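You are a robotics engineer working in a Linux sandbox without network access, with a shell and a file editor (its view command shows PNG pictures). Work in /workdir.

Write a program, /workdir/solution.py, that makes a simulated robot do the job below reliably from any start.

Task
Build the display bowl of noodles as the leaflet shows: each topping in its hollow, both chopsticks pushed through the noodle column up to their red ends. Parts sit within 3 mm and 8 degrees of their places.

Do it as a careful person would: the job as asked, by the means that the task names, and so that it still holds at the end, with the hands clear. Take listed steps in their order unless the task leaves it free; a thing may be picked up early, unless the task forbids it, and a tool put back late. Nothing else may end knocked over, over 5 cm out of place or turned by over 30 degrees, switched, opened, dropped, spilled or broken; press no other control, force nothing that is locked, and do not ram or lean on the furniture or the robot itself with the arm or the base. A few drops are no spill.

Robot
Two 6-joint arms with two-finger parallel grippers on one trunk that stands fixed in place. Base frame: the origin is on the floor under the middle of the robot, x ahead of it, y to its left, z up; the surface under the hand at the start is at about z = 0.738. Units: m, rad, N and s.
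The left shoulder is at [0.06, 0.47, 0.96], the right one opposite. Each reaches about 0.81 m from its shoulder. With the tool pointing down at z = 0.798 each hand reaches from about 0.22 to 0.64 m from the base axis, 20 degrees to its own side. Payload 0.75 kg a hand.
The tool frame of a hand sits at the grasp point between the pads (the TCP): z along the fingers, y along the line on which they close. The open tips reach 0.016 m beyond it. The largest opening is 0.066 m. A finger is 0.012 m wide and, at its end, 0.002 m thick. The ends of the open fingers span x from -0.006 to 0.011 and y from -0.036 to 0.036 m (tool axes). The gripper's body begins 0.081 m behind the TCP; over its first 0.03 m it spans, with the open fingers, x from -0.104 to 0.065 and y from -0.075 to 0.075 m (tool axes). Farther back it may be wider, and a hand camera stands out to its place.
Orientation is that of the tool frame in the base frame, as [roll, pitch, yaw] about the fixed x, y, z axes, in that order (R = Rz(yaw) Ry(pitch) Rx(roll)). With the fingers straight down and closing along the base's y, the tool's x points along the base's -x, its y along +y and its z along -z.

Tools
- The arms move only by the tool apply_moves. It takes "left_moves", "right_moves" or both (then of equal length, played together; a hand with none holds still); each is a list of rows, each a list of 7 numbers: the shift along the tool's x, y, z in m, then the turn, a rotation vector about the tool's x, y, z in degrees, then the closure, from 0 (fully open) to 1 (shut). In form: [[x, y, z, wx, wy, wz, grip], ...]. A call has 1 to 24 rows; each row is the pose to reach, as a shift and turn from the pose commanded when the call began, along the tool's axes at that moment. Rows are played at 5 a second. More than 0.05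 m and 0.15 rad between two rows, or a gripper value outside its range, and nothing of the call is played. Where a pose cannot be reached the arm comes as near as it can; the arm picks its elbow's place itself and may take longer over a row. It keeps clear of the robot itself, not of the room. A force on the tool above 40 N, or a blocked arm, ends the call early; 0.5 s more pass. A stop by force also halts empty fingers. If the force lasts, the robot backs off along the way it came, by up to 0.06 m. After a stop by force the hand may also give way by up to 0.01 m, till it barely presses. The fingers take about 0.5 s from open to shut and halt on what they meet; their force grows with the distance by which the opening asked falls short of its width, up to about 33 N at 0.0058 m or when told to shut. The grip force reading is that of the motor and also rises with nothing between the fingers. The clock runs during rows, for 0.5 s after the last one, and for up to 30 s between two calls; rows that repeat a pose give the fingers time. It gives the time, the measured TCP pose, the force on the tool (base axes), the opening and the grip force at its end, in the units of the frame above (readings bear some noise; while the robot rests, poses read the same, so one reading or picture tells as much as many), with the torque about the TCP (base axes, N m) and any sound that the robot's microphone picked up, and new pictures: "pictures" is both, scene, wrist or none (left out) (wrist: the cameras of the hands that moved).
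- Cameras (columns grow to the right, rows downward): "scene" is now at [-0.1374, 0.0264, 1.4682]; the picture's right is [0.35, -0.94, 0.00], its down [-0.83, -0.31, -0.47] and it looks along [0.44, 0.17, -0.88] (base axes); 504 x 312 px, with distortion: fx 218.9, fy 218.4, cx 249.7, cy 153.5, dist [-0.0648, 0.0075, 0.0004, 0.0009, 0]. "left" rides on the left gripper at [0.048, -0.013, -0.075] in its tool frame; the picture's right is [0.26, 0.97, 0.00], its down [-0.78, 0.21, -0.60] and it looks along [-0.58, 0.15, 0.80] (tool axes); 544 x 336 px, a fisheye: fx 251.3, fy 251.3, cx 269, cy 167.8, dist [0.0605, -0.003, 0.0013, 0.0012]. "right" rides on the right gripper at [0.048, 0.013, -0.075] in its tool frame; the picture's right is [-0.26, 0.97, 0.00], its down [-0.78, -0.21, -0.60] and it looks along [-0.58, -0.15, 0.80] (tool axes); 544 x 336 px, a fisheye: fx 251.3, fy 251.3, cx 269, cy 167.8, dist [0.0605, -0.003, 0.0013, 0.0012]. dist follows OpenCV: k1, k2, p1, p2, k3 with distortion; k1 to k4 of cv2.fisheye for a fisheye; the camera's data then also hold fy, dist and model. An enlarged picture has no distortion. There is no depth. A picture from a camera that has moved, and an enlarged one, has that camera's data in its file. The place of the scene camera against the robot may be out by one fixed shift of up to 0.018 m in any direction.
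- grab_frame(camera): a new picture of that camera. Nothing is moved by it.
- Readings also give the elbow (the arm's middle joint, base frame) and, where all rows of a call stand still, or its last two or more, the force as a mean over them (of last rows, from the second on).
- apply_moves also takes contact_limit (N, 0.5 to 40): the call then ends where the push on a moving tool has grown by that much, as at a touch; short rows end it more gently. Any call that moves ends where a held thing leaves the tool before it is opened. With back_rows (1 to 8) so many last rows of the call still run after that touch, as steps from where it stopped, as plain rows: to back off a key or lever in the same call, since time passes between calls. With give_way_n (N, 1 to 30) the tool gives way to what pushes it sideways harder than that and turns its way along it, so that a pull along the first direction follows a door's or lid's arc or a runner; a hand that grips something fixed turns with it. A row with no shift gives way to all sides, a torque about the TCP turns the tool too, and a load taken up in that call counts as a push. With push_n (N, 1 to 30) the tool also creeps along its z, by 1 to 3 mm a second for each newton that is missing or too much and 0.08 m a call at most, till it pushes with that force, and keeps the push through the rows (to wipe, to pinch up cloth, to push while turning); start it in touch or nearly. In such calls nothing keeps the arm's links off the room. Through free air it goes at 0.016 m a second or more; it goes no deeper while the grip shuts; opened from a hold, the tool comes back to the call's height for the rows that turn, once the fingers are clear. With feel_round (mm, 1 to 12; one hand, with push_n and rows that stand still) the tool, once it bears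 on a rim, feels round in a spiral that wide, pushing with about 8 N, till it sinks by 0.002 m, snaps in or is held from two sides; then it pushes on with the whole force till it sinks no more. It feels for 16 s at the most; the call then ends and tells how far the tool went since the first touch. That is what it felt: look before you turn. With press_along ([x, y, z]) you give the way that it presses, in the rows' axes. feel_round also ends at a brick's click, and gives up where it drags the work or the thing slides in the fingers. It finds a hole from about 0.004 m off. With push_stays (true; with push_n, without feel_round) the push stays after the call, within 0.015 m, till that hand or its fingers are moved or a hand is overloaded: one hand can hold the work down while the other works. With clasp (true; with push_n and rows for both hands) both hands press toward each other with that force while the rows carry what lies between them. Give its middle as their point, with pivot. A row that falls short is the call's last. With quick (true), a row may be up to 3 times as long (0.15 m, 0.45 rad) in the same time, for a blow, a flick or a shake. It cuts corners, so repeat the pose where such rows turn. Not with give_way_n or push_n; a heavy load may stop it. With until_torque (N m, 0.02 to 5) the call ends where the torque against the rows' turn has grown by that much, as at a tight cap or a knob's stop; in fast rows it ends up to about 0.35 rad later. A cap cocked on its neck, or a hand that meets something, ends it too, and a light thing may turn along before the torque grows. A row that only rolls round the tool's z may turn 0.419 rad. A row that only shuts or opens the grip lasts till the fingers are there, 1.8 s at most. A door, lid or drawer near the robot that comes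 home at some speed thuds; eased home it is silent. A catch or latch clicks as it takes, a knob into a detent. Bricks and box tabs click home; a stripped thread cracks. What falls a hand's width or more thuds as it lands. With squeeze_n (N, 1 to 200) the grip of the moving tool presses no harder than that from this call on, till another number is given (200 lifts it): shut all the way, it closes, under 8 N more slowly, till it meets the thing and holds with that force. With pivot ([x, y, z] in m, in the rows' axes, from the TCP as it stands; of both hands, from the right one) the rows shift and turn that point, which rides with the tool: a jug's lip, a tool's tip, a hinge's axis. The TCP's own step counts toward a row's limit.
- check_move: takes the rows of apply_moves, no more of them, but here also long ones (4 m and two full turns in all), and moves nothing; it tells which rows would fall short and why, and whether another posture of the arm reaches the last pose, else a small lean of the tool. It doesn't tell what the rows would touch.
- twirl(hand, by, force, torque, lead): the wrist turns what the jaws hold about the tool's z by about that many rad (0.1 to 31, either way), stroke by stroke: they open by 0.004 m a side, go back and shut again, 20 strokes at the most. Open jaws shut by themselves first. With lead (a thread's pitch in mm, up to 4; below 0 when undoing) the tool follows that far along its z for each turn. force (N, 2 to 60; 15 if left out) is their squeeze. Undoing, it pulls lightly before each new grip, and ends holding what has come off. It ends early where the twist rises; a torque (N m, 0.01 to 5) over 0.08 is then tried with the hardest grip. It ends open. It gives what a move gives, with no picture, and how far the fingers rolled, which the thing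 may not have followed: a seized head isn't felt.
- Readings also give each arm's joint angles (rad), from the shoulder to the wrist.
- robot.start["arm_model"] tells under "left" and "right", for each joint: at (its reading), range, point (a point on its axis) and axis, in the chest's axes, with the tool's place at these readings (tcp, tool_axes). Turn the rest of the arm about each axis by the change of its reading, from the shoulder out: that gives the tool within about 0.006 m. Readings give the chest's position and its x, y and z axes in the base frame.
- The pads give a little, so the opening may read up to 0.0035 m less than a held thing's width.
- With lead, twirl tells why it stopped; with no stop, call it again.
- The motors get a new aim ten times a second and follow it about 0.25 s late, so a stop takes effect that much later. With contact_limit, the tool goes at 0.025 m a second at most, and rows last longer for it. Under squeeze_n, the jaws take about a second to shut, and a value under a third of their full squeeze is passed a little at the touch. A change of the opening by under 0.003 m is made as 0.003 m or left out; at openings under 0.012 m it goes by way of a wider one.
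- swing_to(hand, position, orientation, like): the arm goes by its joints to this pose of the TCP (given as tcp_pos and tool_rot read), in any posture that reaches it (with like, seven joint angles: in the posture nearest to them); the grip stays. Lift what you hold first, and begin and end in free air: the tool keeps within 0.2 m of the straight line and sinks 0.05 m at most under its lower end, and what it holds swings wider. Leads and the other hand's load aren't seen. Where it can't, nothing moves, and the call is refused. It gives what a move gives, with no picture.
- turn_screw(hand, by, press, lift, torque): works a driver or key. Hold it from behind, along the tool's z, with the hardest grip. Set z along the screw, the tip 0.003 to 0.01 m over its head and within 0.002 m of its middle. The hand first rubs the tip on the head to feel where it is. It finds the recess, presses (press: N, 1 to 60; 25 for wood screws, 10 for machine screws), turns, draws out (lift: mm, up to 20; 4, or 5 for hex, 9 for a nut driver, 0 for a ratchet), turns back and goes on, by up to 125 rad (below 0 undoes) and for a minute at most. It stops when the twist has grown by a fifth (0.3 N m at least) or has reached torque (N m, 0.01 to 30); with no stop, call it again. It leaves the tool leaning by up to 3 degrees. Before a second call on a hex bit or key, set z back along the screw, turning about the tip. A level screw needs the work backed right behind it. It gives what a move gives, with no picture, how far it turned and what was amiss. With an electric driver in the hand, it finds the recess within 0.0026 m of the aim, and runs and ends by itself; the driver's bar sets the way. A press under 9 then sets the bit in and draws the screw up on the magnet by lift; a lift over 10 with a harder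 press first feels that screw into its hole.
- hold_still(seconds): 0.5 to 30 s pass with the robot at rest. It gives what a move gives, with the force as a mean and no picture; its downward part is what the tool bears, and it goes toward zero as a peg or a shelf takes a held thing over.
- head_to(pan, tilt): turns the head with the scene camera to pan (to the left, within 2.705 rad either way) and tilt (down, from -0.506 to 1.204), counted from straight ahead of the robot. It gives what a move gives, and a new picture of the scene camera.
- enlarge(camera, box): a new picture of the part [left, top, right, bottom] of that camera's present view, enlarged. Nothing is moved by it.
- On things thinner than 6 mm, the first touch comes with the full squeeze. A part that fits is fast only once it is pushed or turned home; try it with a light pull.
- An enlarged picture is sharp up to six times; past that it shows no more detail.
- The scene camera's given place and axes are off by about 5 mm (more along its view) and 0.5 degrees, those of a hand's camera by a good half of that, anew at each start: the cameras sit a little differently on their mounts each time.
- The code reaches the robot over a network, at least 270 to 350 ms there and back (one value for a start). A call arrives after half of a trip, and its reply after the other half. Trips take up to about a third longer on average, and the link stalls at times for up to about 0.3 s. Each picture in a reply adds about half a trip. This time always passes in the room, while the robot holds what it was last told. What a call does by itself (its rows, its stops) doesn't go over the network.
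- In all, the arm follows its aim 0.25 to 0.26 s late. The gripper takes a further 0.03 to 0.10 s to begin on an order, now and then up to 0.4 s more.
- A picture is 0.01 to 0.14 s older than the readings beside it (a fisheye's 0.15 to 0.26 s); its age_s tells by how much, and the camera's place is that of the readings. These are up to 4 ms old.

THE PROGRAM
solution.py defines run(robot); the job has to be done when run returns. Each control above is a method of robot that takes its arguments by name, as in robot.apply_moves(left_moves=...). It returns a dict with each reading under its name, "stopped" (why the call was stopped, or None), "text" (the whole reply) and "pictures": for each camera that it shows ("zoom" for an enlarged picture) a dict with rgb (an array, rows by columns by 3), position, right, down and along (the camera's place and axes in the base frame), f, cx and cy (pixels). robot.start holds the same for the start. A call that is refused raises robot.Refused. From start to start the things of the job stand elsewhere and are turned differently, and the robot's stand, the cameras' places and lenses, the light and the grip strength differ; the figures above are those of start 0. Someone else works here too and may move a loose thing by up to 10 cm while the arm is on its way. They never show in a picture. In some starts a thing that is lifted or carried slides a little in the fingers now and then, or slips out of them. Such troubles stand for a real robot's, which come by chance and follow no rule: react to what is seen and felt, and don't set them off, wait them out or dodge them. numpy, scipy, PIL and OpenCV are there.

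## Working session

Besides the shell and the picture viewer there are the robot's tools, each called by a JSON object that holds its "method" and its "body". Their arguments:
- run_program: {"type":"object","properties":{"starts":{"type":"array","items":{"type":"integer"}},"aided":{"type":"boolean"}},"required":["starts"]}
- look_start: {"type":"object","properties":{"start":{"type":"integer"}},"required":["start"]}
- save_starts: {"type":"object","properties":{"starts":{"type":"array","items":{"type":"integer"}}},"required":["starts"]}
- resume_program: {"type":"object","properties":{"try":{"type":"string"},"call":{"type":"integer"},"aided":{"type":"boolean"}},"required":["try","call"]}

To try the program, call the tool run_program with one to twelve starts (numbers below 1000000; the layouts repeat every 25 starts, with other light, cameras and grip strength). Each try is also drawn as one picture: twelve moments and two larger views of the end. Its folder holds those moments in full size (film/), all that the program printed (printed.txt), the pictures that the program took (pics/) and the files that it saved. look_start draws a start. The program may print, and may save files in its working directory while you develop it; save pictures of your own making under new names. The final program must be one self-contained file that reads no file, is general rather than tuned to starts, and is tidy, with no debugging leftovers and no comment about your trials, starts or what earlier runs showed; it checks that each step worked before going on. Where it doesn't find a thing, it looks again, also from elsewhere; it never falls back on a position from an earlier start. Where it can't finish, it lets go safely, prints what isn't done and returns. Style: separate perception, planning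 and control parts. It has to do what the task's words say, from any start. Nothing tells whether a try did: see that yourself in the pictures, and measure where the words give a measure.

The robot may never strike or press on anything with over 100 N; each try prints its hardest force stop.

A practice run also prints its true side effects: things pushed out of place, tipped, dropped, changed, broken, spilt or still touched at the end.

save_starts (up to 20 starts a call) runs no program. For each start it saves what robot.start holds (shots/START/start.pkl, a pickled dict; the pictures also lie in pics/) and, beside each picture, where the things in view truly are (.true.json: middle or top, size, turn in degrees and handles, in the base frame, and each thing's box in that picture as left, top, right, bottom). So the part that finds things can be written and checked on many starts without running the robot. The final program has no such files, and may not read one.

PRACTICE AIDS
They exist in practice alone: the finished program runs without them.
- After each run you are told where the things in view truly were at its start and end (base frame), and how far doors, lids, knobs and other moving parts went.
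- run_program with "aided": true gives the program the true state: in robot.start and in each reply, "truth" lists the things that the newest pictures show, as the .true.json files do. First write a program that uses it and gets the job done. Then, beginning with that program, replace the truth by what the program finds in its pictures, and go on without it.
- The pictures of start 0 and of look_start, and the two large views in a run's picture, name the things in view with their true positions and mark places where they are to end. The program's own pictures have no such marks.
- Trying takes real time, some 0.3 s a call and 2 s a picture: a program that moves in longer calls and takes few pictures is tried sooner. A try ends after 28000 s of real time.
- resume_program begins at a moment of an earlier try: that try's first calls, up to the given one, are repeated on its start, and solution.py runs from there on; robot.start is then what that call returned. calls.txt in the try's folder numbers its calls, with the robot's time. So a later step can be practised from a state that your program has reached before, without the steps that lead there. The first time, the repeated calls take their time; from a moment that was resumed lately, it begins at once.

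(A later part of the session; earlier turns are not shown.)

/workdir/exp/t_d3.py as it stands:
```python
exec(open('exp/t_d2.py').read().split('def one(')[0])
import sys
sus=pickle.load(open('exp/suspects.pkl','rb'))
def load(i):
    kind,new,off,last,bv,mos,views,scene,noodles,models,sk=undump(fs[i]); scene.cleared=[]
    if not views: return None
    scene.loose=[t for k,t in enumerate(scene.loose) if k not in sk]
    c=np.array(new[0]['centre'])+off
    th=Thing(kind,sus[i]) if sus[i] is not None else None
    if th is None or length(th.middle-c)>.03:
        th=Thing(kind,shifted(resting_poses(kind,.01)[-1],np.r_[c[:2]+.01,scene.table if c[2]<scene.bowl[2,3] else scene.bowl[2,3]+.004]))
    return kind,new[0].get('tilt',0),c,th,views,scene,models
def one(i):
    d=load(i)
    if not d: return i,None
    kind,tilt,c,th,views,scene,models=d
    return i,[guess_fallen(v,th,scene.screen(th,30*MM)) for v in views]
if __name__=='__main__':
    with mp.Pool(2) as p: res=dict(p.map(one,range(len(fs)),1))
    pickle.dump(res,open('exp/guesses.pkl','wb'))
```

```bash
cd /workdir && cat src/55_hands.py; ps aux | grep t_d4 | head; cat exp/t_d4.py
```

```text
# ======================================================================================
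# Control: both hands, guided by their cameras
# ======================================================================================

STILL_BOWL_ERROR = [0.6 * MM] * 3 + [0.2 * DEG] * 3
BOWL_ERROR = [2 * MM, 2 * MM, 0.6 * MM, 0.2 * DEG, 0.2 * DEG, 1 * DEG]
PART_ERROR = [2 * MM, 2 * MM, 2 * MM, 1.5 * DEG, 1.5 * DEG, 1e3]


class Hands:
    """Takes, puts down and seats parts, and keeps the scene and the arms' models up to date."""

    def __init__(self, robot):
        self.arms = {side: Arm(robot, side) for side in SIDES}
        self.models = {side: arm.model for side, arm in self.arms.items()}
        self.eyes = {side: HandEye(robot, arm) for side, arm in self.arms.items()}
        self.head = Head(robot)
        self.scene = self.head.first_look()
        self.calibration = Calibration(self.models, self.head.pose[:3, 3])
        self.side = SIDES[0]
        self.held = self.origin = None

    @property
    def arm(self):
        return self.arms[self.side]

    @property
    def eye(self):
        return self.eyes[self.side]

    @property
    def part(self):
        """The pose of the held part."""
        return self.arm.tool @ self.held.pose

    def carrying(self, pose):
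        """The tool's pose at which the held part has a pose."""
        return pose @ inverse(self.held.pose)

    def use(self, side):
        """Goes on with a hand, once the other one is out of the way."""
        if side != self.side:
            self.park()
        self.side = side

    def park(self):
        if not self.arm.parked:
            self.travel(park_pose(self.side), 25 * MM)
            self.arm.parked = True

    def travel(self, goal, margin=14 * MM):
        """Takes the hand over all obstacles to a goal."""
        arm, size = self.arm, round(self.arm.opening / MM)
        points = [hand_points(self.side, size), fingertip_points(size)[::5]]
        if self.held is not None:
            points.append(moved(self.held.pose, self.held.kind.shape.skin))
        arm.follow(travel_path(arm.model, arm.joints, goal, table_relief(self.scene, margin), np.vstack(points), margin + 10 * MM))

    def calibrate(self, side):
        """Looks at the bowl from several sides to learn an arm's errors."""
        self.use(side)
        self.calibration.forget(side)
        eye, scene, bowl = self.eye, self.scene, self.scene.bowl
        fingers_found, sightings = False, 0
        for goal in varied_viewpoints(self.arm.model, table_relief(scene, 35 * MM), bowl[:3, 3], 8):
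            self.travel(goal, 45 * MM)
            fingers_found = fingers_found or eye.find_fingers()
            view = eye.look(moved(bowl, at_height(ring(NOODLE_RADIUS), 0)))
            fit = eye.find_bowl(view, self.head.noodles, scene, 25 * MM if sightings else 45 * MM)
            if fit is None:
                continue
            self.sight(view, fit.pose, bowl, STILL_BOWL_ERROR)
            sightings += 1
            if fingers_found and sightings >= 4 and length((fit.pose - bowl)[:3, 3]) < 5 * MM:
                break
        else:
            raise Trouble(f'the {side} camera does not show the bowl and the fingers')
        self.park()
        self.head.find_bowl(scene)
        if apart(bowl, scene.bowl, NOODLE_RADIUS) > 2 * MM:
            raise Trouble('the bowl has moved')

    def sight(self, view, seen, known, error):
        """Lets a sighting improve the arm's model; gives what was seen as the new model has it."""
        sighting = self.eye.sighting(view, seen, known, error)
        self.calibration.add(sighting)
        view.pose = self.arm.model.camera(sighting.joints)
        return view.pose @ sighting.in_camera

    def tour(self, target, count=1):
        """Brings the hand that sees a target best to so many viewpoints, one by one."""
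        side, tools = viewpoints_around(self.models, table_relief(self.scene, 25 * MM), target, count)
        for tool in tools:
            self.use(side)
            self.arm.open_to(FULL_OPENING)
            self.travel(tool, 30 * MM)
            yield self.eye

    def inspect(self, target):
        """Looks from near what lies on the table around a target; gives the charts of it."""
        scene, charts = self.scene, []
        for view in [eye.look(target + at_height(ring(0.13), 0)) for eye in self.tour(target)]:
            with suppress(Trouble):
                charts.append(TableMap(view, scene.table, scene.top, scene.solids(), from_near=True))
                update_scene(scene, charts[-1])
        return charts

    def examine(self, suspect):
        """Looks from three sides whether a part is where it is suspected, and how it lies."""
        scene, reach = self.scene, min(suspect.kind.shape.radius, 45 * MM) + 30 * MM
        scene.loose = [thing for thing in scene.loose if thing is not suspect] + [suspect]
        around = np.vstack([bounds(suspect.kind.shape, suspect.pose, 20 * MM), suspect.middle + at_height(ring(reach), 0)])
        views = [eye.look(around) for eye in self.tour(suspect.middle, 3)]
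        fit = find_fallen(views, suspect, scene) if views else Fit(suspect.pose, 0.0)
        if fit.support > 0.55:
            suspect.pose = fit.pose
        else:
            scene.loose.remove(suspect)
            scene.cleared.append(suspect)

    def approach(self, transfer):
        """Brings a hand over a part and finds exactly how the part lies."""
        self.use(transfer.side)
        thing = transfer.thing
        self.arm.open_to(transfer.opening)
        self.travel(shifted(transfer.grasp, transfer.way * thing.hover))
        view = self.eye.look(bounds(thing.kind.shape, thing.pose, 14 * MM))
        fit = self.eye.find_lying(view, thing, self.scene, 16 * MM)
        if fit.support < 0.5:
            self.scene.loose.remove(thing)
            raise Trouble(f'the {thing.kind.name} is not where it was')
        seen = self.sight(view, fit.pose @ thing.level, pose_of(thing.middle), PART_ERROR)
        thing.pose = shifted(seen, UP * (thing.middle[2] - seen[2, 3]) / 2) @ inverse(thing.level)
        if not thing.leans:
            thing.pose = thing.turned(lean_of(thing.pose))

    def pick(self, transfer):
        """Takes hold of the part that the hand is over."""
        arm, scene, thing, grasp = self.arm, self.scene, transfer.thing, transfer.grasp
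        above = shifted(grasp, transfer.way * (thing.hover - 12 * MM))
        arm.open_to(transfer.opening)
        if length(turn_vector(grasp @ inverse(arm.tool))) > 15 * DEG:
            self.travel(above)
        arm.settle(above, PAD, 2 * MM, 15 * MM)
        floor = Relief(scene.solids([thing]), scene.table, grasp[:3, 3], 0.07, 1 * MM, 0)
        lift = np.clip(floor.lift(grasp, fingertip_points(round(transfer.opening / MM))), 0, 4 * MM)
        if not arm.lower_to(shifted(grasp, UP * lift), transfer.way):
            raise Trouble(f'the fingers met something at the {thing.kind.name}')
        short = (inverse(grasp) @ arm.tool)[:3, 3] * [1, 0, 1]
        arm.shut()
        if abs(arm.opening - transfer.hold.width + 1 * MM) > min(3 * MM, transfer.hold.width / 2):
            raise Trouble(f'the fingers did not get the {thing.kind.name}')
        scene.loose.remove(thing)
        self.held, self.origin = Thing(thing.kind, inverse(transfer.hold.tool @ pose_of(short))), thing.pose @ transfer.bank

    def look_at_held(self, *around):
        """A view of the part in the fingers, and of some points around it."""
        kind = self.held.kind
        near = np.minimum(kind.shape.corners, [kind.grip_at[0] + 50 * MM, np.inf, kind.grip_at[1] + 12 * MM])
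        return self.eye.look(np.vstack([moved(self.part, box_corners(near.min(0) - 5 * MM, near.max(0) + 5 * MM)), *around]))

    def find_held(self, views):
        """Notes how the part sits in the fingers."""
        part = Thing(self.held.kind, self.part)
        fit = self.eye.find_held(views, part.kind, part.pose, 4 * MM, self.scene.screen(part))
        if fit.support < 0.35:
            raise Trouble(f'the {part.kind.name} does not show in the fingers')
        self.held.pose = inverse(self.arm.tool) @ fit.pose

    def bowl_in(self, view, things):
        """The bowl's pose as a view of the hand's camera, or else a wider one, shows it past some things."""
        fit = self.eye.find_bowl(view, self.head.noodles, self.scene, 3.5 * MM, things, True)
        if fit is None:
            view = self.eye.look(moved(self.scene.bowl, at_height(ring(NOODLE_RADIUS), 0)))
        for reach in (3.5 * MM, 10 * MM, 30 * MM):
            fit = fit or self.eye.find_bowl(view, self.head.noodles, self.scene, reach, things, True)
        if fit is None:
            raise Trouble('the bowl is not where it was')
        return fit.pose

    def surface_around(self, pose):
        return np.r_[pose[:2, 3], self.scene.bowl[2, 3]] + at_height(ring(55 * MM), 0)

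    def let_go(self):
        """Opens the fingers and lifts them clear; gives the part as it was left."""
        arm = self.arm
        arm.relax()
        thing, self.held = Thing(self.held.kind, self.part), None
        arm.open_to(release_opening(arm.opening + 1 * MM))
        arm.line([shifted(arm.tool, way_out(arm.tool) * (thing.hover - 5 * MM))])
        return thing

    def put_down(self, goal):
        self.travel(self.carrying(shifted(goal, UP * 20 * MM)))
        with suppress(Trouble):
            self.find_held([self.look_at_held()])
        self.arm.settle(self.carrying(shifted(goal, UP * 16 * MM)), self.held.pose[:3, 3], 1 * MM, 3 * MM, 3)
        self.arm.line([self.carrying(shifted(goal, UP * z * MM)) for z in (6, -3)], 0.2, False)
        thing = self.let_go()
        thing.pose = shifted(goal, (thing.pose - goal)[:3, 3] * [1, 1, 0])
        self.scene.loose.append(thing)

    def free(self):
        """Puts back what the hand still holds, and parks it with its fingers open."""
        arm = self.arm
        arm.relax()
        if self.held and arm.opening > 1.5 * MM:
            with suppress(Trouble):
                self.put_down(self.origin)
        self.held = None
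        if arm.grip == 1:
            arm.open_to(release_opening(arm.opening + 4 * MM))
        self.park()

    def look_at_hollow(self, seat):
        """Finds the held part and the bowl under it; gives the pose of the hollow's mouth."""
        scene = self.scene
        view = self.look_at_held(self.surface_around(self.part))
        self.find_held([view])
        bowl = self.bowl_in(view, [Thing(seat.kind, self.part)])
        if apart(bowl, scene.bowl, NOODLE_RADIUS) < 3 * MM:
            bowl = self.sight(view, bowl, scene.bowl, BOWL_ERROR)
        else:
            scene.move_bowl(bowl)
        return replace(scene, bowl=bowl).host_of(seat) @ seat.mouth

    def feel_edge(self, mouth):
        """Sets the held part on the edge of its hollow; gives the mouth, moved along the line of sight to that height."""
        arm, edge = self.arm, mouth @ pose_of(np.array([3.5, 3.5, 0]) * MM)
        arm.line([self.carrying(shifted(edge, UP * 7 * MM))], 0.3)
        arm.press([self.carrying(shifted(edge, UP * z * MM)) for z in (4, 1, -1.5, -3.5, -3.5)])
        height, sight = (self.part - mouth)[2, 3], (arm.model.camera(arm.joints) - self.part)[:3, 3]
        arm.line([self.carrying(shifted(edge, UP * 8 * MM))], 0.3)
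        return shifted(mouth, sight / max(sight[2], 0.6 * length(sight)) * np.clip(height, -1 * MM, 4 * MM))

    def enter(self, seat, mouth, attempt):
        """Tries to work the held part into a hollow's mouth; tells whether it sank."""
        arm = self.arm
        outward = unit((mouth[:3, 3] - SHOULDER[self.side]) * [1, 1, 0]) @ mouth[:3, :3]
        first, *others = [self.carrying(mouth @ pose) for pose in entry_poses(seat, outward, attempt)]
        arm.line([first], 0.3)
        arm.settle(first, self.held.pose[:3, 3], 0.8 * MM, 1.5 * MM, 3)
        arm.press(others)
        return (inverse(mouth) @ self.part)[2, 3] < (-2.5 if attempt else -3.8) * MM

    def insert(self, seat, goal):
        """Puts the held part into its hollow, and lets go."""
        arm = self.arm
        turned = inverse(self.scene.host_of(seat) @ seat.home) @ goal
        self.travel(self.carrying(shifted(goal, UP * (seat.depth + 22 * MM))))
        for attempt in range(6):
            mouth = self.look_at_hollow(seat) @ turned
            if attempt:
                mouth = self.feel_edge(mouth)
            if self.enter(seat, mouth, attempt):
                break
            arm.line([shifted(arm.tool, UP * 12 * MM)])
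        else:
            raise Trouble(f'the {seat.kind.name} does not go in')
        if seat.depth > 6 * MM:
            arm.line([self.carrying(mouth @ pose_of(-UP * (seat.depth + 5 * MM)))], 0.1, False)
        self.let_go()
        self.confirm(seat, self.scene.host_of(seat) @ seat.home @ turned)

    def look_in_bowl(self, thing):
        """A view of a thing in the bowl, with the camera placed by the noodles that it shows."""
        view = self.eye.look(np.vstack([bounds(thing.kind.shape, thing.pose, 5 * MM), self.surface_around(thing.pose)]))
        view.pose = self.scene.bowl @ inverse(self.bowl_in(view, [])) @ view.pose
        return view

    def confirm(self, seat, home):
        """Looks from two sides whether a part sits in its hollow; notes how it sits or else where it lies."""
        scene, arm = self.scene, self.arm
        thing = Thing(seat.kind, home)
        scene.seated.pop(seat, None)
        scene.loose.append(thing)
        views = [self.look_in_bowl(thing)]
        self.travel(second_viewpoint(arm.model, table_relief(scene, 10 * MM), arm.tool, thing.middle), 8 * MM)
        views.append(self.look_in_bowl(thing))
        fit = find_seated(views, seat, home, scene.screen(thing)).unless(find_askew(views, thing, scene.screen(thing)))
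        thing.pose = fit.pose
        if fit.support < 0.45 or not seat.holds(inverse(home) @ fit.pose):
            raise Trouble(f'the {seat.kind.name} does not sit in its hollow')
        scene.loose.remove(thing)
        scene.seated[seat] = inverse(scene.bowl) @ fit.pose

    def watch_column(self, seat):
        """The head's view of the column and a chopstick, and the column's pose in it."""
        arm, scene = self.arm, self.scene
        sticks = [Thing(CHOPSTICK, self.part)] if self.held else []
        points = [bounds(COLUMN.shape, scene.host_of(seat), 8 * MM), bounds(CHOPSTICK.shape, scene.host_of(seat) @ seat.home, 12 * MM)]
        view = self.head.look(np.vstack(points), [(solid, arm.tool) for solid in fingers(arm.opening) + hand_body(self.side)])
        if not self.head.track_bowl(view, scene, scene.bowl, 15 * MM, sticks):
            raise Trouble('the bowl is not where it was')
        scene.seated[SOCKET] = inverse(scene.bowl) @ find_column(view, scene, sticks)
        return view, scene.host_of(seat)

    def look_at_hole(self, seat):
        """Finds the held chopstick and its hole, which the fingers hide from the hand's camera but not from the head.

        Gives the column's home and its pose, both as the hand has them.
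        """
        near = self.look_at_held()
        bowl = self.bowl_in(near, [Thing(CHOPSTICK, self.part)])
        far, column = self.watch_column(seat)
        change = bowl @ inverse(self.scene.bowl)
        far.pose = change @ far.pose
        self.find_held([near, far])
        return bowl @ SOCKET.home, change @ column

    def feed(self, seat):
        """Works the held chopstick into its hole and on through it, with a look after each step."""
        arm, deepest, stalls = self.arm, -np.inf, 0
        while stalls < 9:
            home, column = self.look_at_hole(seat)
            depth = seat.depth_of(inverse(column) @ self.part)
            if depth > seat.depth - 0.8 * MM:
                return
            deepest, stalls = max(depth, deepest), (stalls + 1) * (depth < deepest + 2 * MM)
            if depth < 1.5 * MM:
                for pose, slack in zip(probing_poses(seat, inverse(home) @ column, stalls), (2 * MM, 1 * MM)):
                    arm.line([self.carrying(home @ pose)], 0.2)
                    arm.settle(self.carrying(home @ pose), moved(self.held.pose, seat.lead), 1.2 * slack, slack)
            else:
                arm.line([self.carrying(home @ pose) for pose in threading_poses(seat, depth, stalls)], 0.12, False)
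        raise Trouble('the chopstick does not go in')

    def thread(self, seat):
        """Pushes the held chopstick through the column and lets go, unless the hole would not bear it."""
        column = self.scene.host_of(seat)
        if not is_threaded(seat, column, self.part):
            self.travel(self.carrying(column @ seat.at(-25 * MM)))
            self.arm.line([self.carrying(column @ seat.at(-8 * MM))], 0.3)
        try:
            self.feed(seat)
        except Trouble:
            if seat.depth_of(inverse(self.scene.host_of(seat)) @ self.part) < 25 * MM:
                self.arm.line([self.carrying(self.part @ pose_of(seat.way * 40 * MM))], 0.12, False)
                raise
        self.let_go()
        self.park()
        self.confirm_threaded(seat)

    def confirm_threaded(self, seat):
        """Looks whether a chopstick is in up to its red end; notes how it sits or else where it lies."""
        scene = self.scene
        view, column = self.watch_column(seat)
        scene.seated.pop(seat, None)
        fit = find_threaded(view, scene, column @ seat.home)
        if fit.support < 0.45:
            raise Trouble('the chopstick is not in the column')
        if seat.depth_of(inverse(column) @ fit.pose) < seat.depth - 1.3 * MM:
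            scene.loose.append(Thing(CHOPSTICK, fit.pose))
            raise Trouble('the chopstick is not in up to its red end')
        scene.seated[seat] = inverse(scene.bowl) @ fit.pose

    def check_seats(self):
        """Looks whether the parts still sit in their places: with the head, and in doubt with a hand."""
        scene = self.scene
        self.park()
        view, doubtful = self.head.find_bowl(scene), []
        for seat in [seat for seat in SEATS if seat in scene.seated]:
            if seat.kind is CHOPSTICK:
                self.confirm_threaded(seat)
            elif not shows_seated(view, scene, seat):
                doubtful.append(seat)
        for seat in doubtful:
            home = scene.host_of(seat) @ seat.home
            for _ in self.tour(moved(home, seat.kind.shape.middle)):
                self.confirm(seat, home @ seat.turn_of(inverse(home) @ scene.bowl @ scene.seated[seat]))

    def drag(self, stroke):
        """Takes the bowl by its rim and draws it along a stroke."""
        self.use(stroke.side)
        arm, tools = self.arm, stroke.poses @ stroke.tool
        arm.open_to(RIM_OPENING)
        self.travel(shifted(tools[0], UP * 35 * MM))
        if not arm.lower_to(tools[0]):
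            raise Trouble('the fingers met something at the rim')
        arm.shut()
        if abs(arm.opening - RIM_WIDTH) > 5 * MM:
            raise Trouble('the fingers did not get the rim')
        self.scene.move_bowl(stroke.poses[-1])
        arm.line(tools[1:], 0.45, False)
        arm.relax()
        arm.open_to(RIM_OPENING)
        arm.line([shifted(arm.tool, UP * 35 * MM)])
agent     7309  0.0  0.0   4320  2656 ?        S    13:58   0:00 grep t_d4
exec(open('exp/t_d3.py').read().split('\ndef one(')[0])
def one(a):
    i,false=a; d=load(i)
    if not d:
        kind,new,off,last,bv,mos,views,scene,noodles,models,sk=undump(fs[i])
        if false or sus[i] is None: return None
        scene.loose=[t for k,t in enumerate(scene.loose) if k not in sk]; th=Thing(kind,sus[i]); d=kind,-1,th.middle,th,[mos],scene,models
    kind,tilt,c,th,views,scene,models=d; t0=time.time()
    if false:
        kind=KINDS[(KINDS.index(kind)+1+i%10)%11]; th=Thing(kind,shifted(resting_poses(kind,.01)[0],np.r_[c[:2]+[.02,-.01],th.corners[:,2].min()]))
    f=find_fallen(views,th,scene); t=Thing(kind,f.pose)
    return (i,kind.name,f,tilt,(t.middle-c)*1e3,time.time()-t0,draw(views[0],[(kind.shape,f.pose)],t.middle,kind.shape.radius+.008,190,f'{i} {kind.name[:4]} {f.support:.2f} {tilt_of(f.pose)/DEG:.0f}/{tilt}'),false)
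def terr(r):
    a,b=tilt_of(r[2].pose)/DEG,r[3]
    return min(abs(a-b),abs(180-a-b)) if r[1][:3] in('but','sea') else abs(a-b)
if __name__=='__main__':
    ids=[int(a) for a in sys.argv[1:]] or range(len(fs))
    with mp.Pool(2) as p: res=[r for r in p.map(one,[(i,0) for i in ids]+[(i,1) for i in ids[::2]]*(len(sys.argv)==1),1) if r]
    if len(sys.argv)==1: dump(res,'exp/fallen.pkl')
    true=[r for r in res if not r[7] and r[3]>=0]
    bad=[r for r in true if terr(r)>6 or length(r[4])>7 or r[2].support<.7]
    good=[r for r in true if not any(r is b for b in bad)]
    print(len(true),'bad',len(bad),'time',max(r[5] for r in res),'good support',np.percentile([r[2].support for r in good],[0,5,25,50]),'err',np.percentile([length(r[4]) for r in good],[50,90]),'tilt',np.percentile([terr(r) for r in good],[50,90,100]))
    for r in bad: print(r[0],r[1],f'{r[2].support:.2f} tilt {tilt_of(r[2].pose)/DEG:.0f}/{r[3]}',r1(r[4]))
    print('false',np.sort([r[2].support for r in res if r[7]]))
    ims=[r[6] for r in bad+[r for r in res if r[7] and r[2].support>.55]+[r for r in res if r[3]<0]][:48]
    while len(ims)%8 or not ims: ims.append(res[0][6]*0)
    cv2.imwrite('/tmp/m.png',np.vstack([np.hstack(ims[k:k+8]) for k in range(0,len(ims),8)]))
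```

```bash
cd /workdir && sed -n 36,80p src/60_job.py; cat src/42_transfers.py; cat exp/t_p2.py exp/mock.py exp/devlib.py; sed -n 1,20p exp/t_d3.py
```

```text
                    raise
                print(f'Looking again: {trouble}.')
                self.scene.mishaps.append(self.hands.arm.tool)
                self.in_doubt = True

    def take_stock(self):
        self.hands.free()
        self.charts = [self.hands.head.survey(self.scene)]
        self.in_doubt = False

    def advance(self):
        """Takes the next step or, with none left, checks all parts; tells whether the job is done."""
        scene = self.scene
        self.search()
        if not scene.open_seats():
            self.hands.check_seats()
            return True
        if self.bowl_brought_to is None or apart(scene.bowl, self.bowl_brought_to, NOODLE_RADIUS) > 25 * MM:
            self.bowl_brought_to = None if self.bring_bowl() else scene.bowl
        elif not self.take_stray():
            seat = next_seat(scene, self.hands.models)
            if seat is SOCKET:
                self.hands.check_seats()
            self.fill(seat)
        return False

    def search(self):
        """Once stock is taken, looks from near at what may be a missing part, and where the head could not see."""
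        scene, hands = self.scene, self.hands
        for _ in range(20 if self.charts else 0):
            while scene.doubtful:
                if scene.doubtful[0] in scene.loose:
                    hands.examine(scene.doubtful[0])
                del scene.doubtful[0]
            kinds = [kind for kind in KINDS if scene.missing(kind) > 0]
            if not kinds:
                break
            spotters = [Spotter(chart, scene, hands.head.noodles) for chart in self.charts]
            score, suspect = max((each.suspect(kind) for each in spotters for kind in kinds), key=lambda pair: pair[0])
            if score > (0.5 if len(scene.unseen) else 0.2):
                hands.examine(suspect)
            elif len(scene.unseen):
                self.charts[1:] = hands.inspect(next_unseen(scene))
            else:
                break
# ======================================================================================
# Planning: which hand takes a part, and how
# ======================================================================================

STEEPEST = np.cos(56 * DEG)


@dataclass
class Hold:
    """The tool's pose in a part's frame, the part's width between the fingers, and a cost."""
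    tool: np.ndarray
    width: float
    cost: float = 0.0


@dataclass
class Transfer:
    """A part's way to a goal, which is in a seat or else on the table.

    The bank is how the part is rolled over by the time that the fingers have shut on it.
    """
    side: str
    thing: Thing
    hold: Hold
    bank: np.ndarray
    opening: float
    goal: np.ndarray
    seat: Seat
    cost: float

    @property
    def grasp(self):
        return self.thing.pose @ self.bank @ self.hold.tool

    @property
    def way(self):
        """The way along which the fingers come down on the part."""
        return way_out(self.grasp) if self.thing.leans or self.hold.width > 10 * MM else UP


@lru_cache(maxsize=None)
def holds_of(kind):
    holds = []
    for direction, half_turn, pitch in itertools.product(kind.grips, (0, np.pi), np.arange(-180, 180, 10) * DEG):
        across, by_its_ends = heading(direction), kind in (EGG, BAMBOO, SEAWEED) and direction == 0
        point = np.array([kind.grip_at[0], 0, kind.grip_at[1]])
        if kind in TOPPINGS:
            point[2] = point[2] + 4 * MM * abs(np.sin(pitch)) if np.cos(pitch) > STEEPEST else kind.height / 2
        elif by_its_ends:
            point[2] += 10 * MM
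        spans = kind.outline @ across[:2] * MM
        point += across * ((spans.min() + spans.max()) / 2 - point @ across)
        rotation = about(2, direction + half_turn - np.pi / 2) @ about(1, np.pi + pitch)
        cost = by_its_ends * (8.0 if kind is SEAWEED else 1.5)
        holds.append(Hold(pose_of(point, rotation) @ pose_of(-PAD), np.ptp(spans), cost))
    return holds


def banks_of(kind):
    """The rolls that leave a part the same or in which a thin one yields to slanting fingers, and each hold's cost at them."""
    grip, thin = pose_of(UP * kind.grip_at[1]), np.array([hold.width < 10 * MM for hold in holds_of(kind)])
    angles = (0, 6, -6, 12, -12) if thin.any() else (0,)
    banks = [turned_in_place(kind, np.eye(4), heading(0) * 2 * np.pi * k / kind.rolls)
             @ grip @ pose_of(rotation=about(0, angle * DEG)) @ inverse(grip) for k in range(kind.rolls) for angle in angles]
    return np.array(banks), np.array([np.where(thin | (angle == 0), abs(angle) / 2, np.inf) for angle in angles * kind.rolls])


def faces_of(kind, on_its_side):
    """The poses in which a part can be put down: upright if it stands by itself and, if wanted, on its side."""
    axes = () if kind is CHOPSTICK or not on_its_side else kind.grips[:1] if kind in (EGG, BAMBOO, SEAWEED) else kind.grips
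    tilts = [np.zeros(3)] * (kind is not SEAWEED) + [heading(axis) * way * np.pi / 2 for axis in axes for way in (1, -1)]
    return [lying(kind, tilt) for tilt in tilts]


def way_out(tool):
    """The steepest way in which open fingers slide off a part without brushing it."""
    return unit(UP - tool[:3, 1] * tool[2, 1])


def release_opening(width):
    return max(width + 4 * MM, 13 * MM)


def posture_costs(model, tools):
    """How awkward tool poses are for an arm; infinite where it cannot take them."""
    joints = model.joints(tools)
    slack = np.minimum(joints - JOINT_LOW, JOINT_HIGH - joints)
    room = body_room(model.side, forward(model.side, joints))
    camera_down = -(tools[..., :3, :3] @ unit(PAD - model.mount[:3, 3]))[..., 2]
    costs = (np.clip(1 - slack / [0.3, 0.15, 0.5, 0.3, 0.25, 0.2], 0, 1) ** 2).sum(-1) * 3
    costs += 4 * (1 + tools[..., 2, 2]) + 3 * np.clip(0.85 - camera_down, 0, 1) + 0.3 * joints[..., 3] ** 2
    costs += np.maximum(2 - room / (10 * MM), 0) ** 2
    return np.where((slack.min(-1) > 0.02) & (room > -8 * MM), costs, np.inf)


def free_spots(scene, side, thing, count):
    """Spots on the table, handy for an arm and apart from each other, with room for a part."""
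    spots = np.array(list(itertools.product(np.arange(0.27, 0.62, 0.015), np.arange(-0.6, 0.61, 0.015))))
    rooms = [inside_by(scene.top, spots)] + [each.distance(spots) for each in scene.loose if each is not thing]
    rooms += [length(spots - middle) - BOWL_RADIUS - 30 * MM for middle in [scene.bowl[:2, 3], *scene.bowl_way]]
    room = np.min(rooms, 0) - min(thing.kind.radius, 25 * MM)
    costs = np.clip(60 * MM - room, 0, None) / (12 * MM) + length(spots - thing.middle[:2]) / 0.25
    costs += ((length(spots - SHOULDER[side][:2]) - 0.39) / 0.08) ** 2 + np.where(room < 22 * MM, np.inf, 0)
    chosen = []
    while len(chosen) < count and np.isfinite(costs).any():
        chosen.append(spots[costs.argmin()])
        costs[length(spots - chosen[-1]) < 0.1] = np.inf
    return chosen


class Planner:
    """Weighs the ways of moving parts, in the scene as it is known when the planner is made."""
    FINGER_MARGINS = (6 * MM, 3.5 * MM, 1.5 * MM)
    TIGHTNESS = np.array([0.0, 0.7, 2.5, np.inf])
    SEAT_WEIGHT = 1.5
    DETOUR = 5.0
    SLANT = 12.0
    MISHAP = 3.0
    HIDDEN_FOOT = 2.0

    def __init__(self, scene, models):
        self.scene, self.models = scene, models
        self._reliefs = {}

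    def reliefs(self, thing, middle):
        middle = np.round(middle[:2] / (20 * MM)) * 20 * MM
        key = (thing, *middle)
        if key not in self._reliefs:
            solids, floor = self.scene.solids([thing]), self.scene.table
            self._reliefs[key] = [Relief(solids, floor, middle, 0.28, 4 * MM, 9 * MM)] + [
                Relief(solids, floor, middle, 0.09, 1 * MM, margin) for margin in self.FINGER_MARGINS]
        return self._reliefs[key]

    def costs(self, side, thing, poses, openings, approach):
        """The cost of each hold of a part at each of some poses that lie at one spot."""
        tools = np.asarray(poses)[:, None] @ np.array([hold.tool for hold in holds_of(thing.kind)])
        costs = np.full(tools.shape[:2], np.inf)
        sizes = np.round(np.asarray(openings) / MM).astype(int) * (tools[..., 2, 2] < -STEEPEST)
        for size in np.unique(sizes[sizes > 0]):
            chosen = tools[sizes == size]
            _, first, back = np.unique(np.round(chosen, 5) + 0.0, True, True, axis=0)
            costs[sizes == size] = self.tool_costs(side, thing, chosen[first], size, approach)[back.ravel()]
        return costs

    def tool_costs(self, side, thing, tools, opening_in_mm, approach):
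        """How awkward and how tight tool poses at a part are."""
        model = self.models[side]
        costs = np.maximum(posture_costs(model, tools), 0.5 * posture_costs(model, shifted(tools, approach)))
        costs += self.SLANT * tools[:, 2, 1] ** 2
        for tool in self.scene.mishaps:
            alike = (tools[:, :3, :3] * tool[:3, :3]).sum((1, 2)) > 1 + 2 * np.cos(15 * DEG)
            costs += self.MISHAP * (alike & (length(tools[:, :2, 3] - tool[:2, 3]) < 25 * MM))
        tools = tools[np.isfinite(costs)]
        if len(tools):
            coarse, *fine = self.reliefs(thing, (tools[:, :3, :3] @ PAD + tools[:, :3, 3]).mean(0))
            touching = sum(relief.lift(tools, fingertip_points(opening_in_mm)) > -1.5 * MM for relief in fine)
            low = np.clip(coarse.lift(tools, hand_points(side, opening_in_mm)) / (12 * MM) + 1.4, 0, None)
            costs[np.isfinite(costs)] += self.TIGHTNESS[touching] + np.where(low < 1, low, np.inf)
        return costs

    def pick_costs(self, side, thing, poses):
        """The cost of each hold of a part at each of some poses, and how far to open for it.

        A part that lies low is taken a little higher, with the fingertips on the floor.
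        """
        holds, lies = holds_of(thing.kind), Thing(thing.kind, poses[0])
        poses = shifted(np.asarray(poses), UP * np.clip(8 * MM - np.ptp(lies.corners[:, 2]) / 2, 0, 4.5 * MM))
        wide, narrow = ([min(hold.width + more, FULL_OPENING) for hold in holds] for more in (16 * MM, 9 * MM))
        roomy, tight = (self.costs(side, thing, poses, each, UP * lies.hover) for each in (wide, narrow))
        return np.minimum(roomy, tight + 1) + [hold.cost for hold in holds], np.where(roomy < tight + 1, wide, narrow)

    def seat_costs(self, side, thing, seat):
        """The poses in which a part fills a seat, and the cost of each hold at each of them."""
        home, holds = self.scene.host_of(seat) @ seat.home, holds_of(seat.kind)
        poses = [home @ flat_pose(0, 0, 0, k * 2 * np.pi / seat.kind.turns) for k in range(seat.kind.turns)]
        approach = home[:3, :3] @ seat.way * (seat.depth + 20 * MM)
        costs = self.costs(side, thing, poses, [release_opening(hold.width) for hold in holds], approach)
        cameras = np.array([hold.tool for hold in holds]) @ self.models[side].mount
        in_sight = (unit(seat.lead - cameras[:, :3, 3]) * cameras[:, :3, 2]).sum(1) > np.cos(31 * DEG)
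        if seat.kind is CHOPSTICK:
            in_sight &= cameras[:, :3, 2] @ -seat.way > 0.85
        if seat.kind is COLUMN:
            costs += self.HIDDEN_FOOT * (inside_by(COLUMN.outline * MM, cameras[:, :3, 3]) > -15 * MM)
        return poses, self.SEAT_WEIGHT * np.where(in_sight, costs, np.inf)

    def transfers(self, thing, seats, sides=SIDES):
        """The ways of taking a part to one of some seats or, with none given, aside; the best first.

        Where no hold suits both ends, the part is put down on the way to be taken anew.
        """
        found, holds = [], holds_of(thing.kind)
        banks, bank_costs = banks_of(thing.kind)
        for side in sides:
            picks, openings = self.pick_costs(side, thing, thing.pose @ banks)
            picks += bank_costs
            best, picks = picks.argmin(0), picks.min(0)
            if np.isinf(picks).all():
                continue
            ends = [(seat, *self.seat_costs(side, thing, seat)) for seat in seats]
            onward = np.min([costs.min(0) for _, _, costs in ends] or [np.zeros(len(holds))], 0)
            if not seats or (picks + onward).min() > picks.min() + onward.min() + self.DETOUR:
                ends += [(None, *end) for end in self.stops(side, thing, onward)]
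            for seat, poses, costs in ends:
                totals = picks + costs.min(0)
                found += [Transfer(side, thing, holds[k], banks[best[k]], openings[best[k], k], poses[costs[:, k].argmin()],
                                   seat, totals[k]) for k in np.flatnonzero(np.isfinite(totals))]
        return sorted(found, key=lambda transfer: transfer.cost)

    def ways_to(self, seat):
        """For each part that can fill a seat, its best way there."""
        return [way for thing in self.scene.loose if thing.kind is seat.kind for way in self.transfers(thing, [seat])[:1]]

    def stops(self, side, thing, onward):
        """Poses on the table, and the cost of each hold there with that of the best way onward."""
        kind, scene, stops = thing.kind, self.scene, []
        fallen = (abs(thing.pose[2, 2]) if kind.rolls > 1 else thing.pose[2, 2]) < 0.9
        for spot, face in itertools.product(free_spots(scene, side, thing, 4 if fallen else 2), faces_of(kind, fallen)):
            poses = np.array([flat_pose(*spot, scene.table, k * np.pi / 8) @ face for k in range(16)])
            poses = poses[self.reliefs(thing, spot)[0].lift(poses, kind.shape.skin) < 1 * MM]
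            if len(poses):
                stops.append((poses, self.pick_costs(side, thing, poses)[0]))
        for _ in range(3):
            ends = [(poses, costs + (costs + onward).min(1, keepdims=True) + self.DETOUR) for poses, costs in stops]
            onward = np.min([onward] + [costs.min(0) for _, costs in ends], 0)
        return ends


def next_seat(scene, models):
    """Of the seats that are due, the one that would be hardest to fill last."""
    def hardship(seat):
        others = {each: each.home for each in seats if each is not seat}
        ways = Planner(replace(scene, seated={**scene.seated, **others}), models).ways_to(seat)
        return scene.missing(seat.kind) <= 0, len(scene.open_seats([seat.kind])) - len(ways), max([0] + [way.cost for way in ways])

    seats = scene.due_seats()
    return seats[0] if len(seats) == 1 else max(seats, key=hardship)
exec(open('/workdir/exp/t_p1.py').read().split("if __name__")[0]); exec(open('/workdir/exp/top.py').read()); ims=[]
def plan(sc,s=''):
    out=[]; t0=time.time(); ex=[]
    while bowl_misses(sc.bowl,goal:=bowl_goal(sc))>1:
        sc.bowl_way=list(np.linspace(sc.bowl[:2,3],goal,5))
        c=next((w for th in in_bowls_way(sc,goal) for w in Planner(sc,models).transfers(th,[])[:1]),None)
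        if c: c.thing.pose=c.goal; out.append('a'); continue
        sc.bowl_way=[]; st=next_stroke(sc,models,goal)
        if st is None: out.append('STUCK'); break
        out.append(f'{st.side[0]}[{bowl_misses(st.poses[-1],goal):.1f}]'); sc.bowl=st.poses[-1]; ex+=[(st.poses[:,:2,3],(0,150,0)),((st.poses@st.tool)[:,:2,3],(255,0,255))]
    sc.bowl_way=[]; ims.append(topview(sc,s,ex)); out.append(f't{time.time()-t0:.0f} |')
    while sc.open_seats():
        seat=next_seat(sc,models)
        for _ in range(4):
            t=Planner(sc,models).best_transfer(seat)
            if t is None: out.append(('LEFT ' if sc.missing(seat.kind)<=0 else 'unseen ')+seat.kind.name+str([(x.pose[:2,3].round(2).tolist(),round(yaw_of(x.pose)/DEG)) for x in sc.loose if x.kind is seat.kind])); break
            if t.cost>2 or seat.kind not in TOPPINGS: out.append(f'{t.thing.kind.name[:4]}{"" if t.seat else "*"}:{pitch(t)},{np.arcsin(t.bank[2,1])/DEG:.0f}/{t.cost:.1f}')
            if t.seat: sc.loose.remove(t.thing); break
            t.thing.pose=t.goal
        else: out.append('LOOP')
        sc.seated[seat]=inverse(sc.bowl)@sc.host_of(seat)@seat.home
    print(s,goal,' '.join(out),f't{time.time()-t0:.0f}',flush=True)
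if __name__=='__main__':
    for s in list(map(int,sys.argv[1:])) or SC: plan(scene_of(s),s)
    mont(ims,'/tmp/a.png',3)
# kinematic mock: real head pictures of a survey log, stubbed wrist perception (crash test only)
import os,sys; os.makedirs('/tmp/mock',exist_ok=True); os.system('rm -f /tmp/mock/*'); os.chdir('/tmp/mock')
exec(open('/workdir/exp/lib.py').read())
S=int(sys.argv[1]); log=pickle.load(open(f'/workdir/runs/010_start{S}/log.pkl','rb'))
def pics(tag): return [list(e[2]['pictures'].values())[0] for e in log if tag in (e[2].get('tag'),e[-1] if isinstance(e[-1],str) else 0) and e[2].get('pictures')]
class Mock:
    class Refused(Exception): pass
    def __init__(s): s.start=log[0][2]; s.T={}; s.w={h:.066 for h in SIDES}; s.t=0; s.width=0; s.M=mosaic(View(pics('raw')[-1]),pics('tile'))
    def rep(s,**k):
        r=dict(stopped=None,time=round(s.t),**k)
        for h,T in s.T.items(): r.update({h+'_tcp_pos':T[:3,3],h+'_tool_rot':Rotation.from_matrix(T[:3,:3]).as_euler('xyz'),h+'_gripper_width':s.w[h],h+'_force':[0,0,0]})
        return r
    def swing_to(s,hand,position,orientation): s.T[hand]=pose_of(position,Rotation.from_euler('xyz',orientation).as_matrix()); return s.rep()
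    def head_to(s,**k): return s.rep()
    hold_still=check_move=head_to
    def grab_frame(s,camera): return s.rep(pictures={camera:pics('raw')[-1]})
    def enlarge(s,camera,box):
        if camera!='scene': return s.rep(pictures={'zoom':pics('finger')[0]})
        w=View(pics('raw')[-1]); r=w.rays(np.reshape(box,(2,2)).astype(float)); r=r[:,:2]/r[:,2:]; f=504/(r[1,0]-r[0,0]); c=-r[0]*f
        g=np.stack(np.meshgrid(np.arange(504),np.arange(313)),-1); p={k:v for k,v in pics('raw')[-1].items() if k in('position','right','down','along')}
        return s.rep(pictures={'zoom':dict(p,rgb=s.M.colours((g-c)/f*s.M.focal+s.M.centre).clip(0,255).astype(np.uint8),f=f,cx=c[0],cy=c[1])})
    def apply_moves(s,pictures=None,**k):
        for h in SIDES:
            if h+'_moves' in k:
                R=np.array(k[h+'_moves']); assert len(R)<=24 and np.isfinite(R).all(); P=[np.eye(4)]+[step_pose(r[:6]*[1,1,1,DEG,DEG,DEG]) for r in R]
                D=np.array([step_between(a,b) for a,b in zip(P,P[1:])]); assert length(D[:,:3]).max()<.05 and length(D[:,3:]).max()<.15
                s.T[h]=s.T[h]@P[-1]; s.w[h]=s.width if R[-1,6]==1 else .066*(1-R[-1,6]); s.t+=.85+.2*len(R)
        return s.rep()
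lag=lambda side,j,w:0*j
def stub(n,f):
    old=getattr(HandEye,n); cnt=[0]
    def new(*a,**k):
        cnt[0]+=1
        if cnt[0]%7==1: old(*a,**k)
        return f(*a,**k)
    setattr(HandEye,n,new)
stub('find_fingers',lambda e:True); stub('find_bowl',lambda e,v,n,sc,*a:Fit(sc.bowl,50,np.eye(6))); stub('find_standing',lambda e,v,t,*a,**k:Fit(t.pose,.9,np.eye(6)))
stub('find_held',lambda e,v,k,p,*a:Fit(p,.9,np.eye(6)*1e-8))
_a,_b=find_seated,find_askew
find_seated=lambda v,s,p,h:(_a(v,s,p,h),Fit(p,.9,np.eye(6)))[1]; find_askew=lambda v,t,h:(t.kind is FISH and _b(v,t,h),Fit(t.pose,.9,np.eye(6)))[1]
find_column=lambda v,sc,*a:sc.bowl@SOCKET.home; find_threaded=lambda v,sc,h:Fit(h,.9); Head.track_bowl=lambda *a:True
Head.find_bowl=lambda h,sc,*a:h.look(moved(sc.bowl,at_height(ring(.15),0))); Hands.inspect=lambda *a:None
m=Mock(); exec(open('/workdir/exp/dev.py').read()); exec(open('/workdir/exp/%s.py'%(sys.argv[2:]+['x4'])[0]).read())
before(Hands,'pick',lambda h,t:setattr(m,'width',t.hold.width-.001)); before(Hands,'drag',lambda h,t:setattr(m,'width',.008))
snap=keep=drawn=lambda *a:None
run(m); os.system('tail -25 trace.txt | cut -c1-200')
exec(open('/workdir/exp/lib.py').read())
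_s=open('/workdir/exp/dev.py').read(); exec(_s[:_s.index('def spy(')])

def r1(v): return '(' + ' '.join(f'{x:.1f}' for x in v) + ')'
exec(open('exp/t_d2.py').read().split('def one(')[0])
import sys
sus=pickle.load(open('exp/suspects.pkl','rb'))
def load(i):
    kind,new,off,last,bv,mos,views,scene,noodles,models,sk=undump(fs[i]); scene.cleared=[]
    if not views: return None
    scene.loose=[t for k,t in enumerate(scene.loose) if k not in sk]
    c=np.array(new[0]['centre'])+off
    th=Thing(kind,sus[i]) if sus[i] is not None else None
    if th is None or length(th.middle-c)>.03:
        th=Thing(kind,shifted(resting_poses(kind,.01)[-1],np.r_[c[:2]+.01,scene.table if c[2]<scene.bowl[2,3] else scene.bowl[2,3]+.004]))
    return kind,new[0].get('tilt',0),c,th,views,scene,models
def one(i):
    d=load(i)
    if not d: return i,None
    kind,tilt,c,th,views,scene,models=d
    return i,[guess_fallen(v,th,scene.screen(th,30*MM)) for v in views]
if __name__=='__main__':
    with mp.Pool(2) as p: res=dict(p.map(one,range(len(fs)),1))
    pickle.dump(res,open('exp/guesses.pkl','wb'))
```

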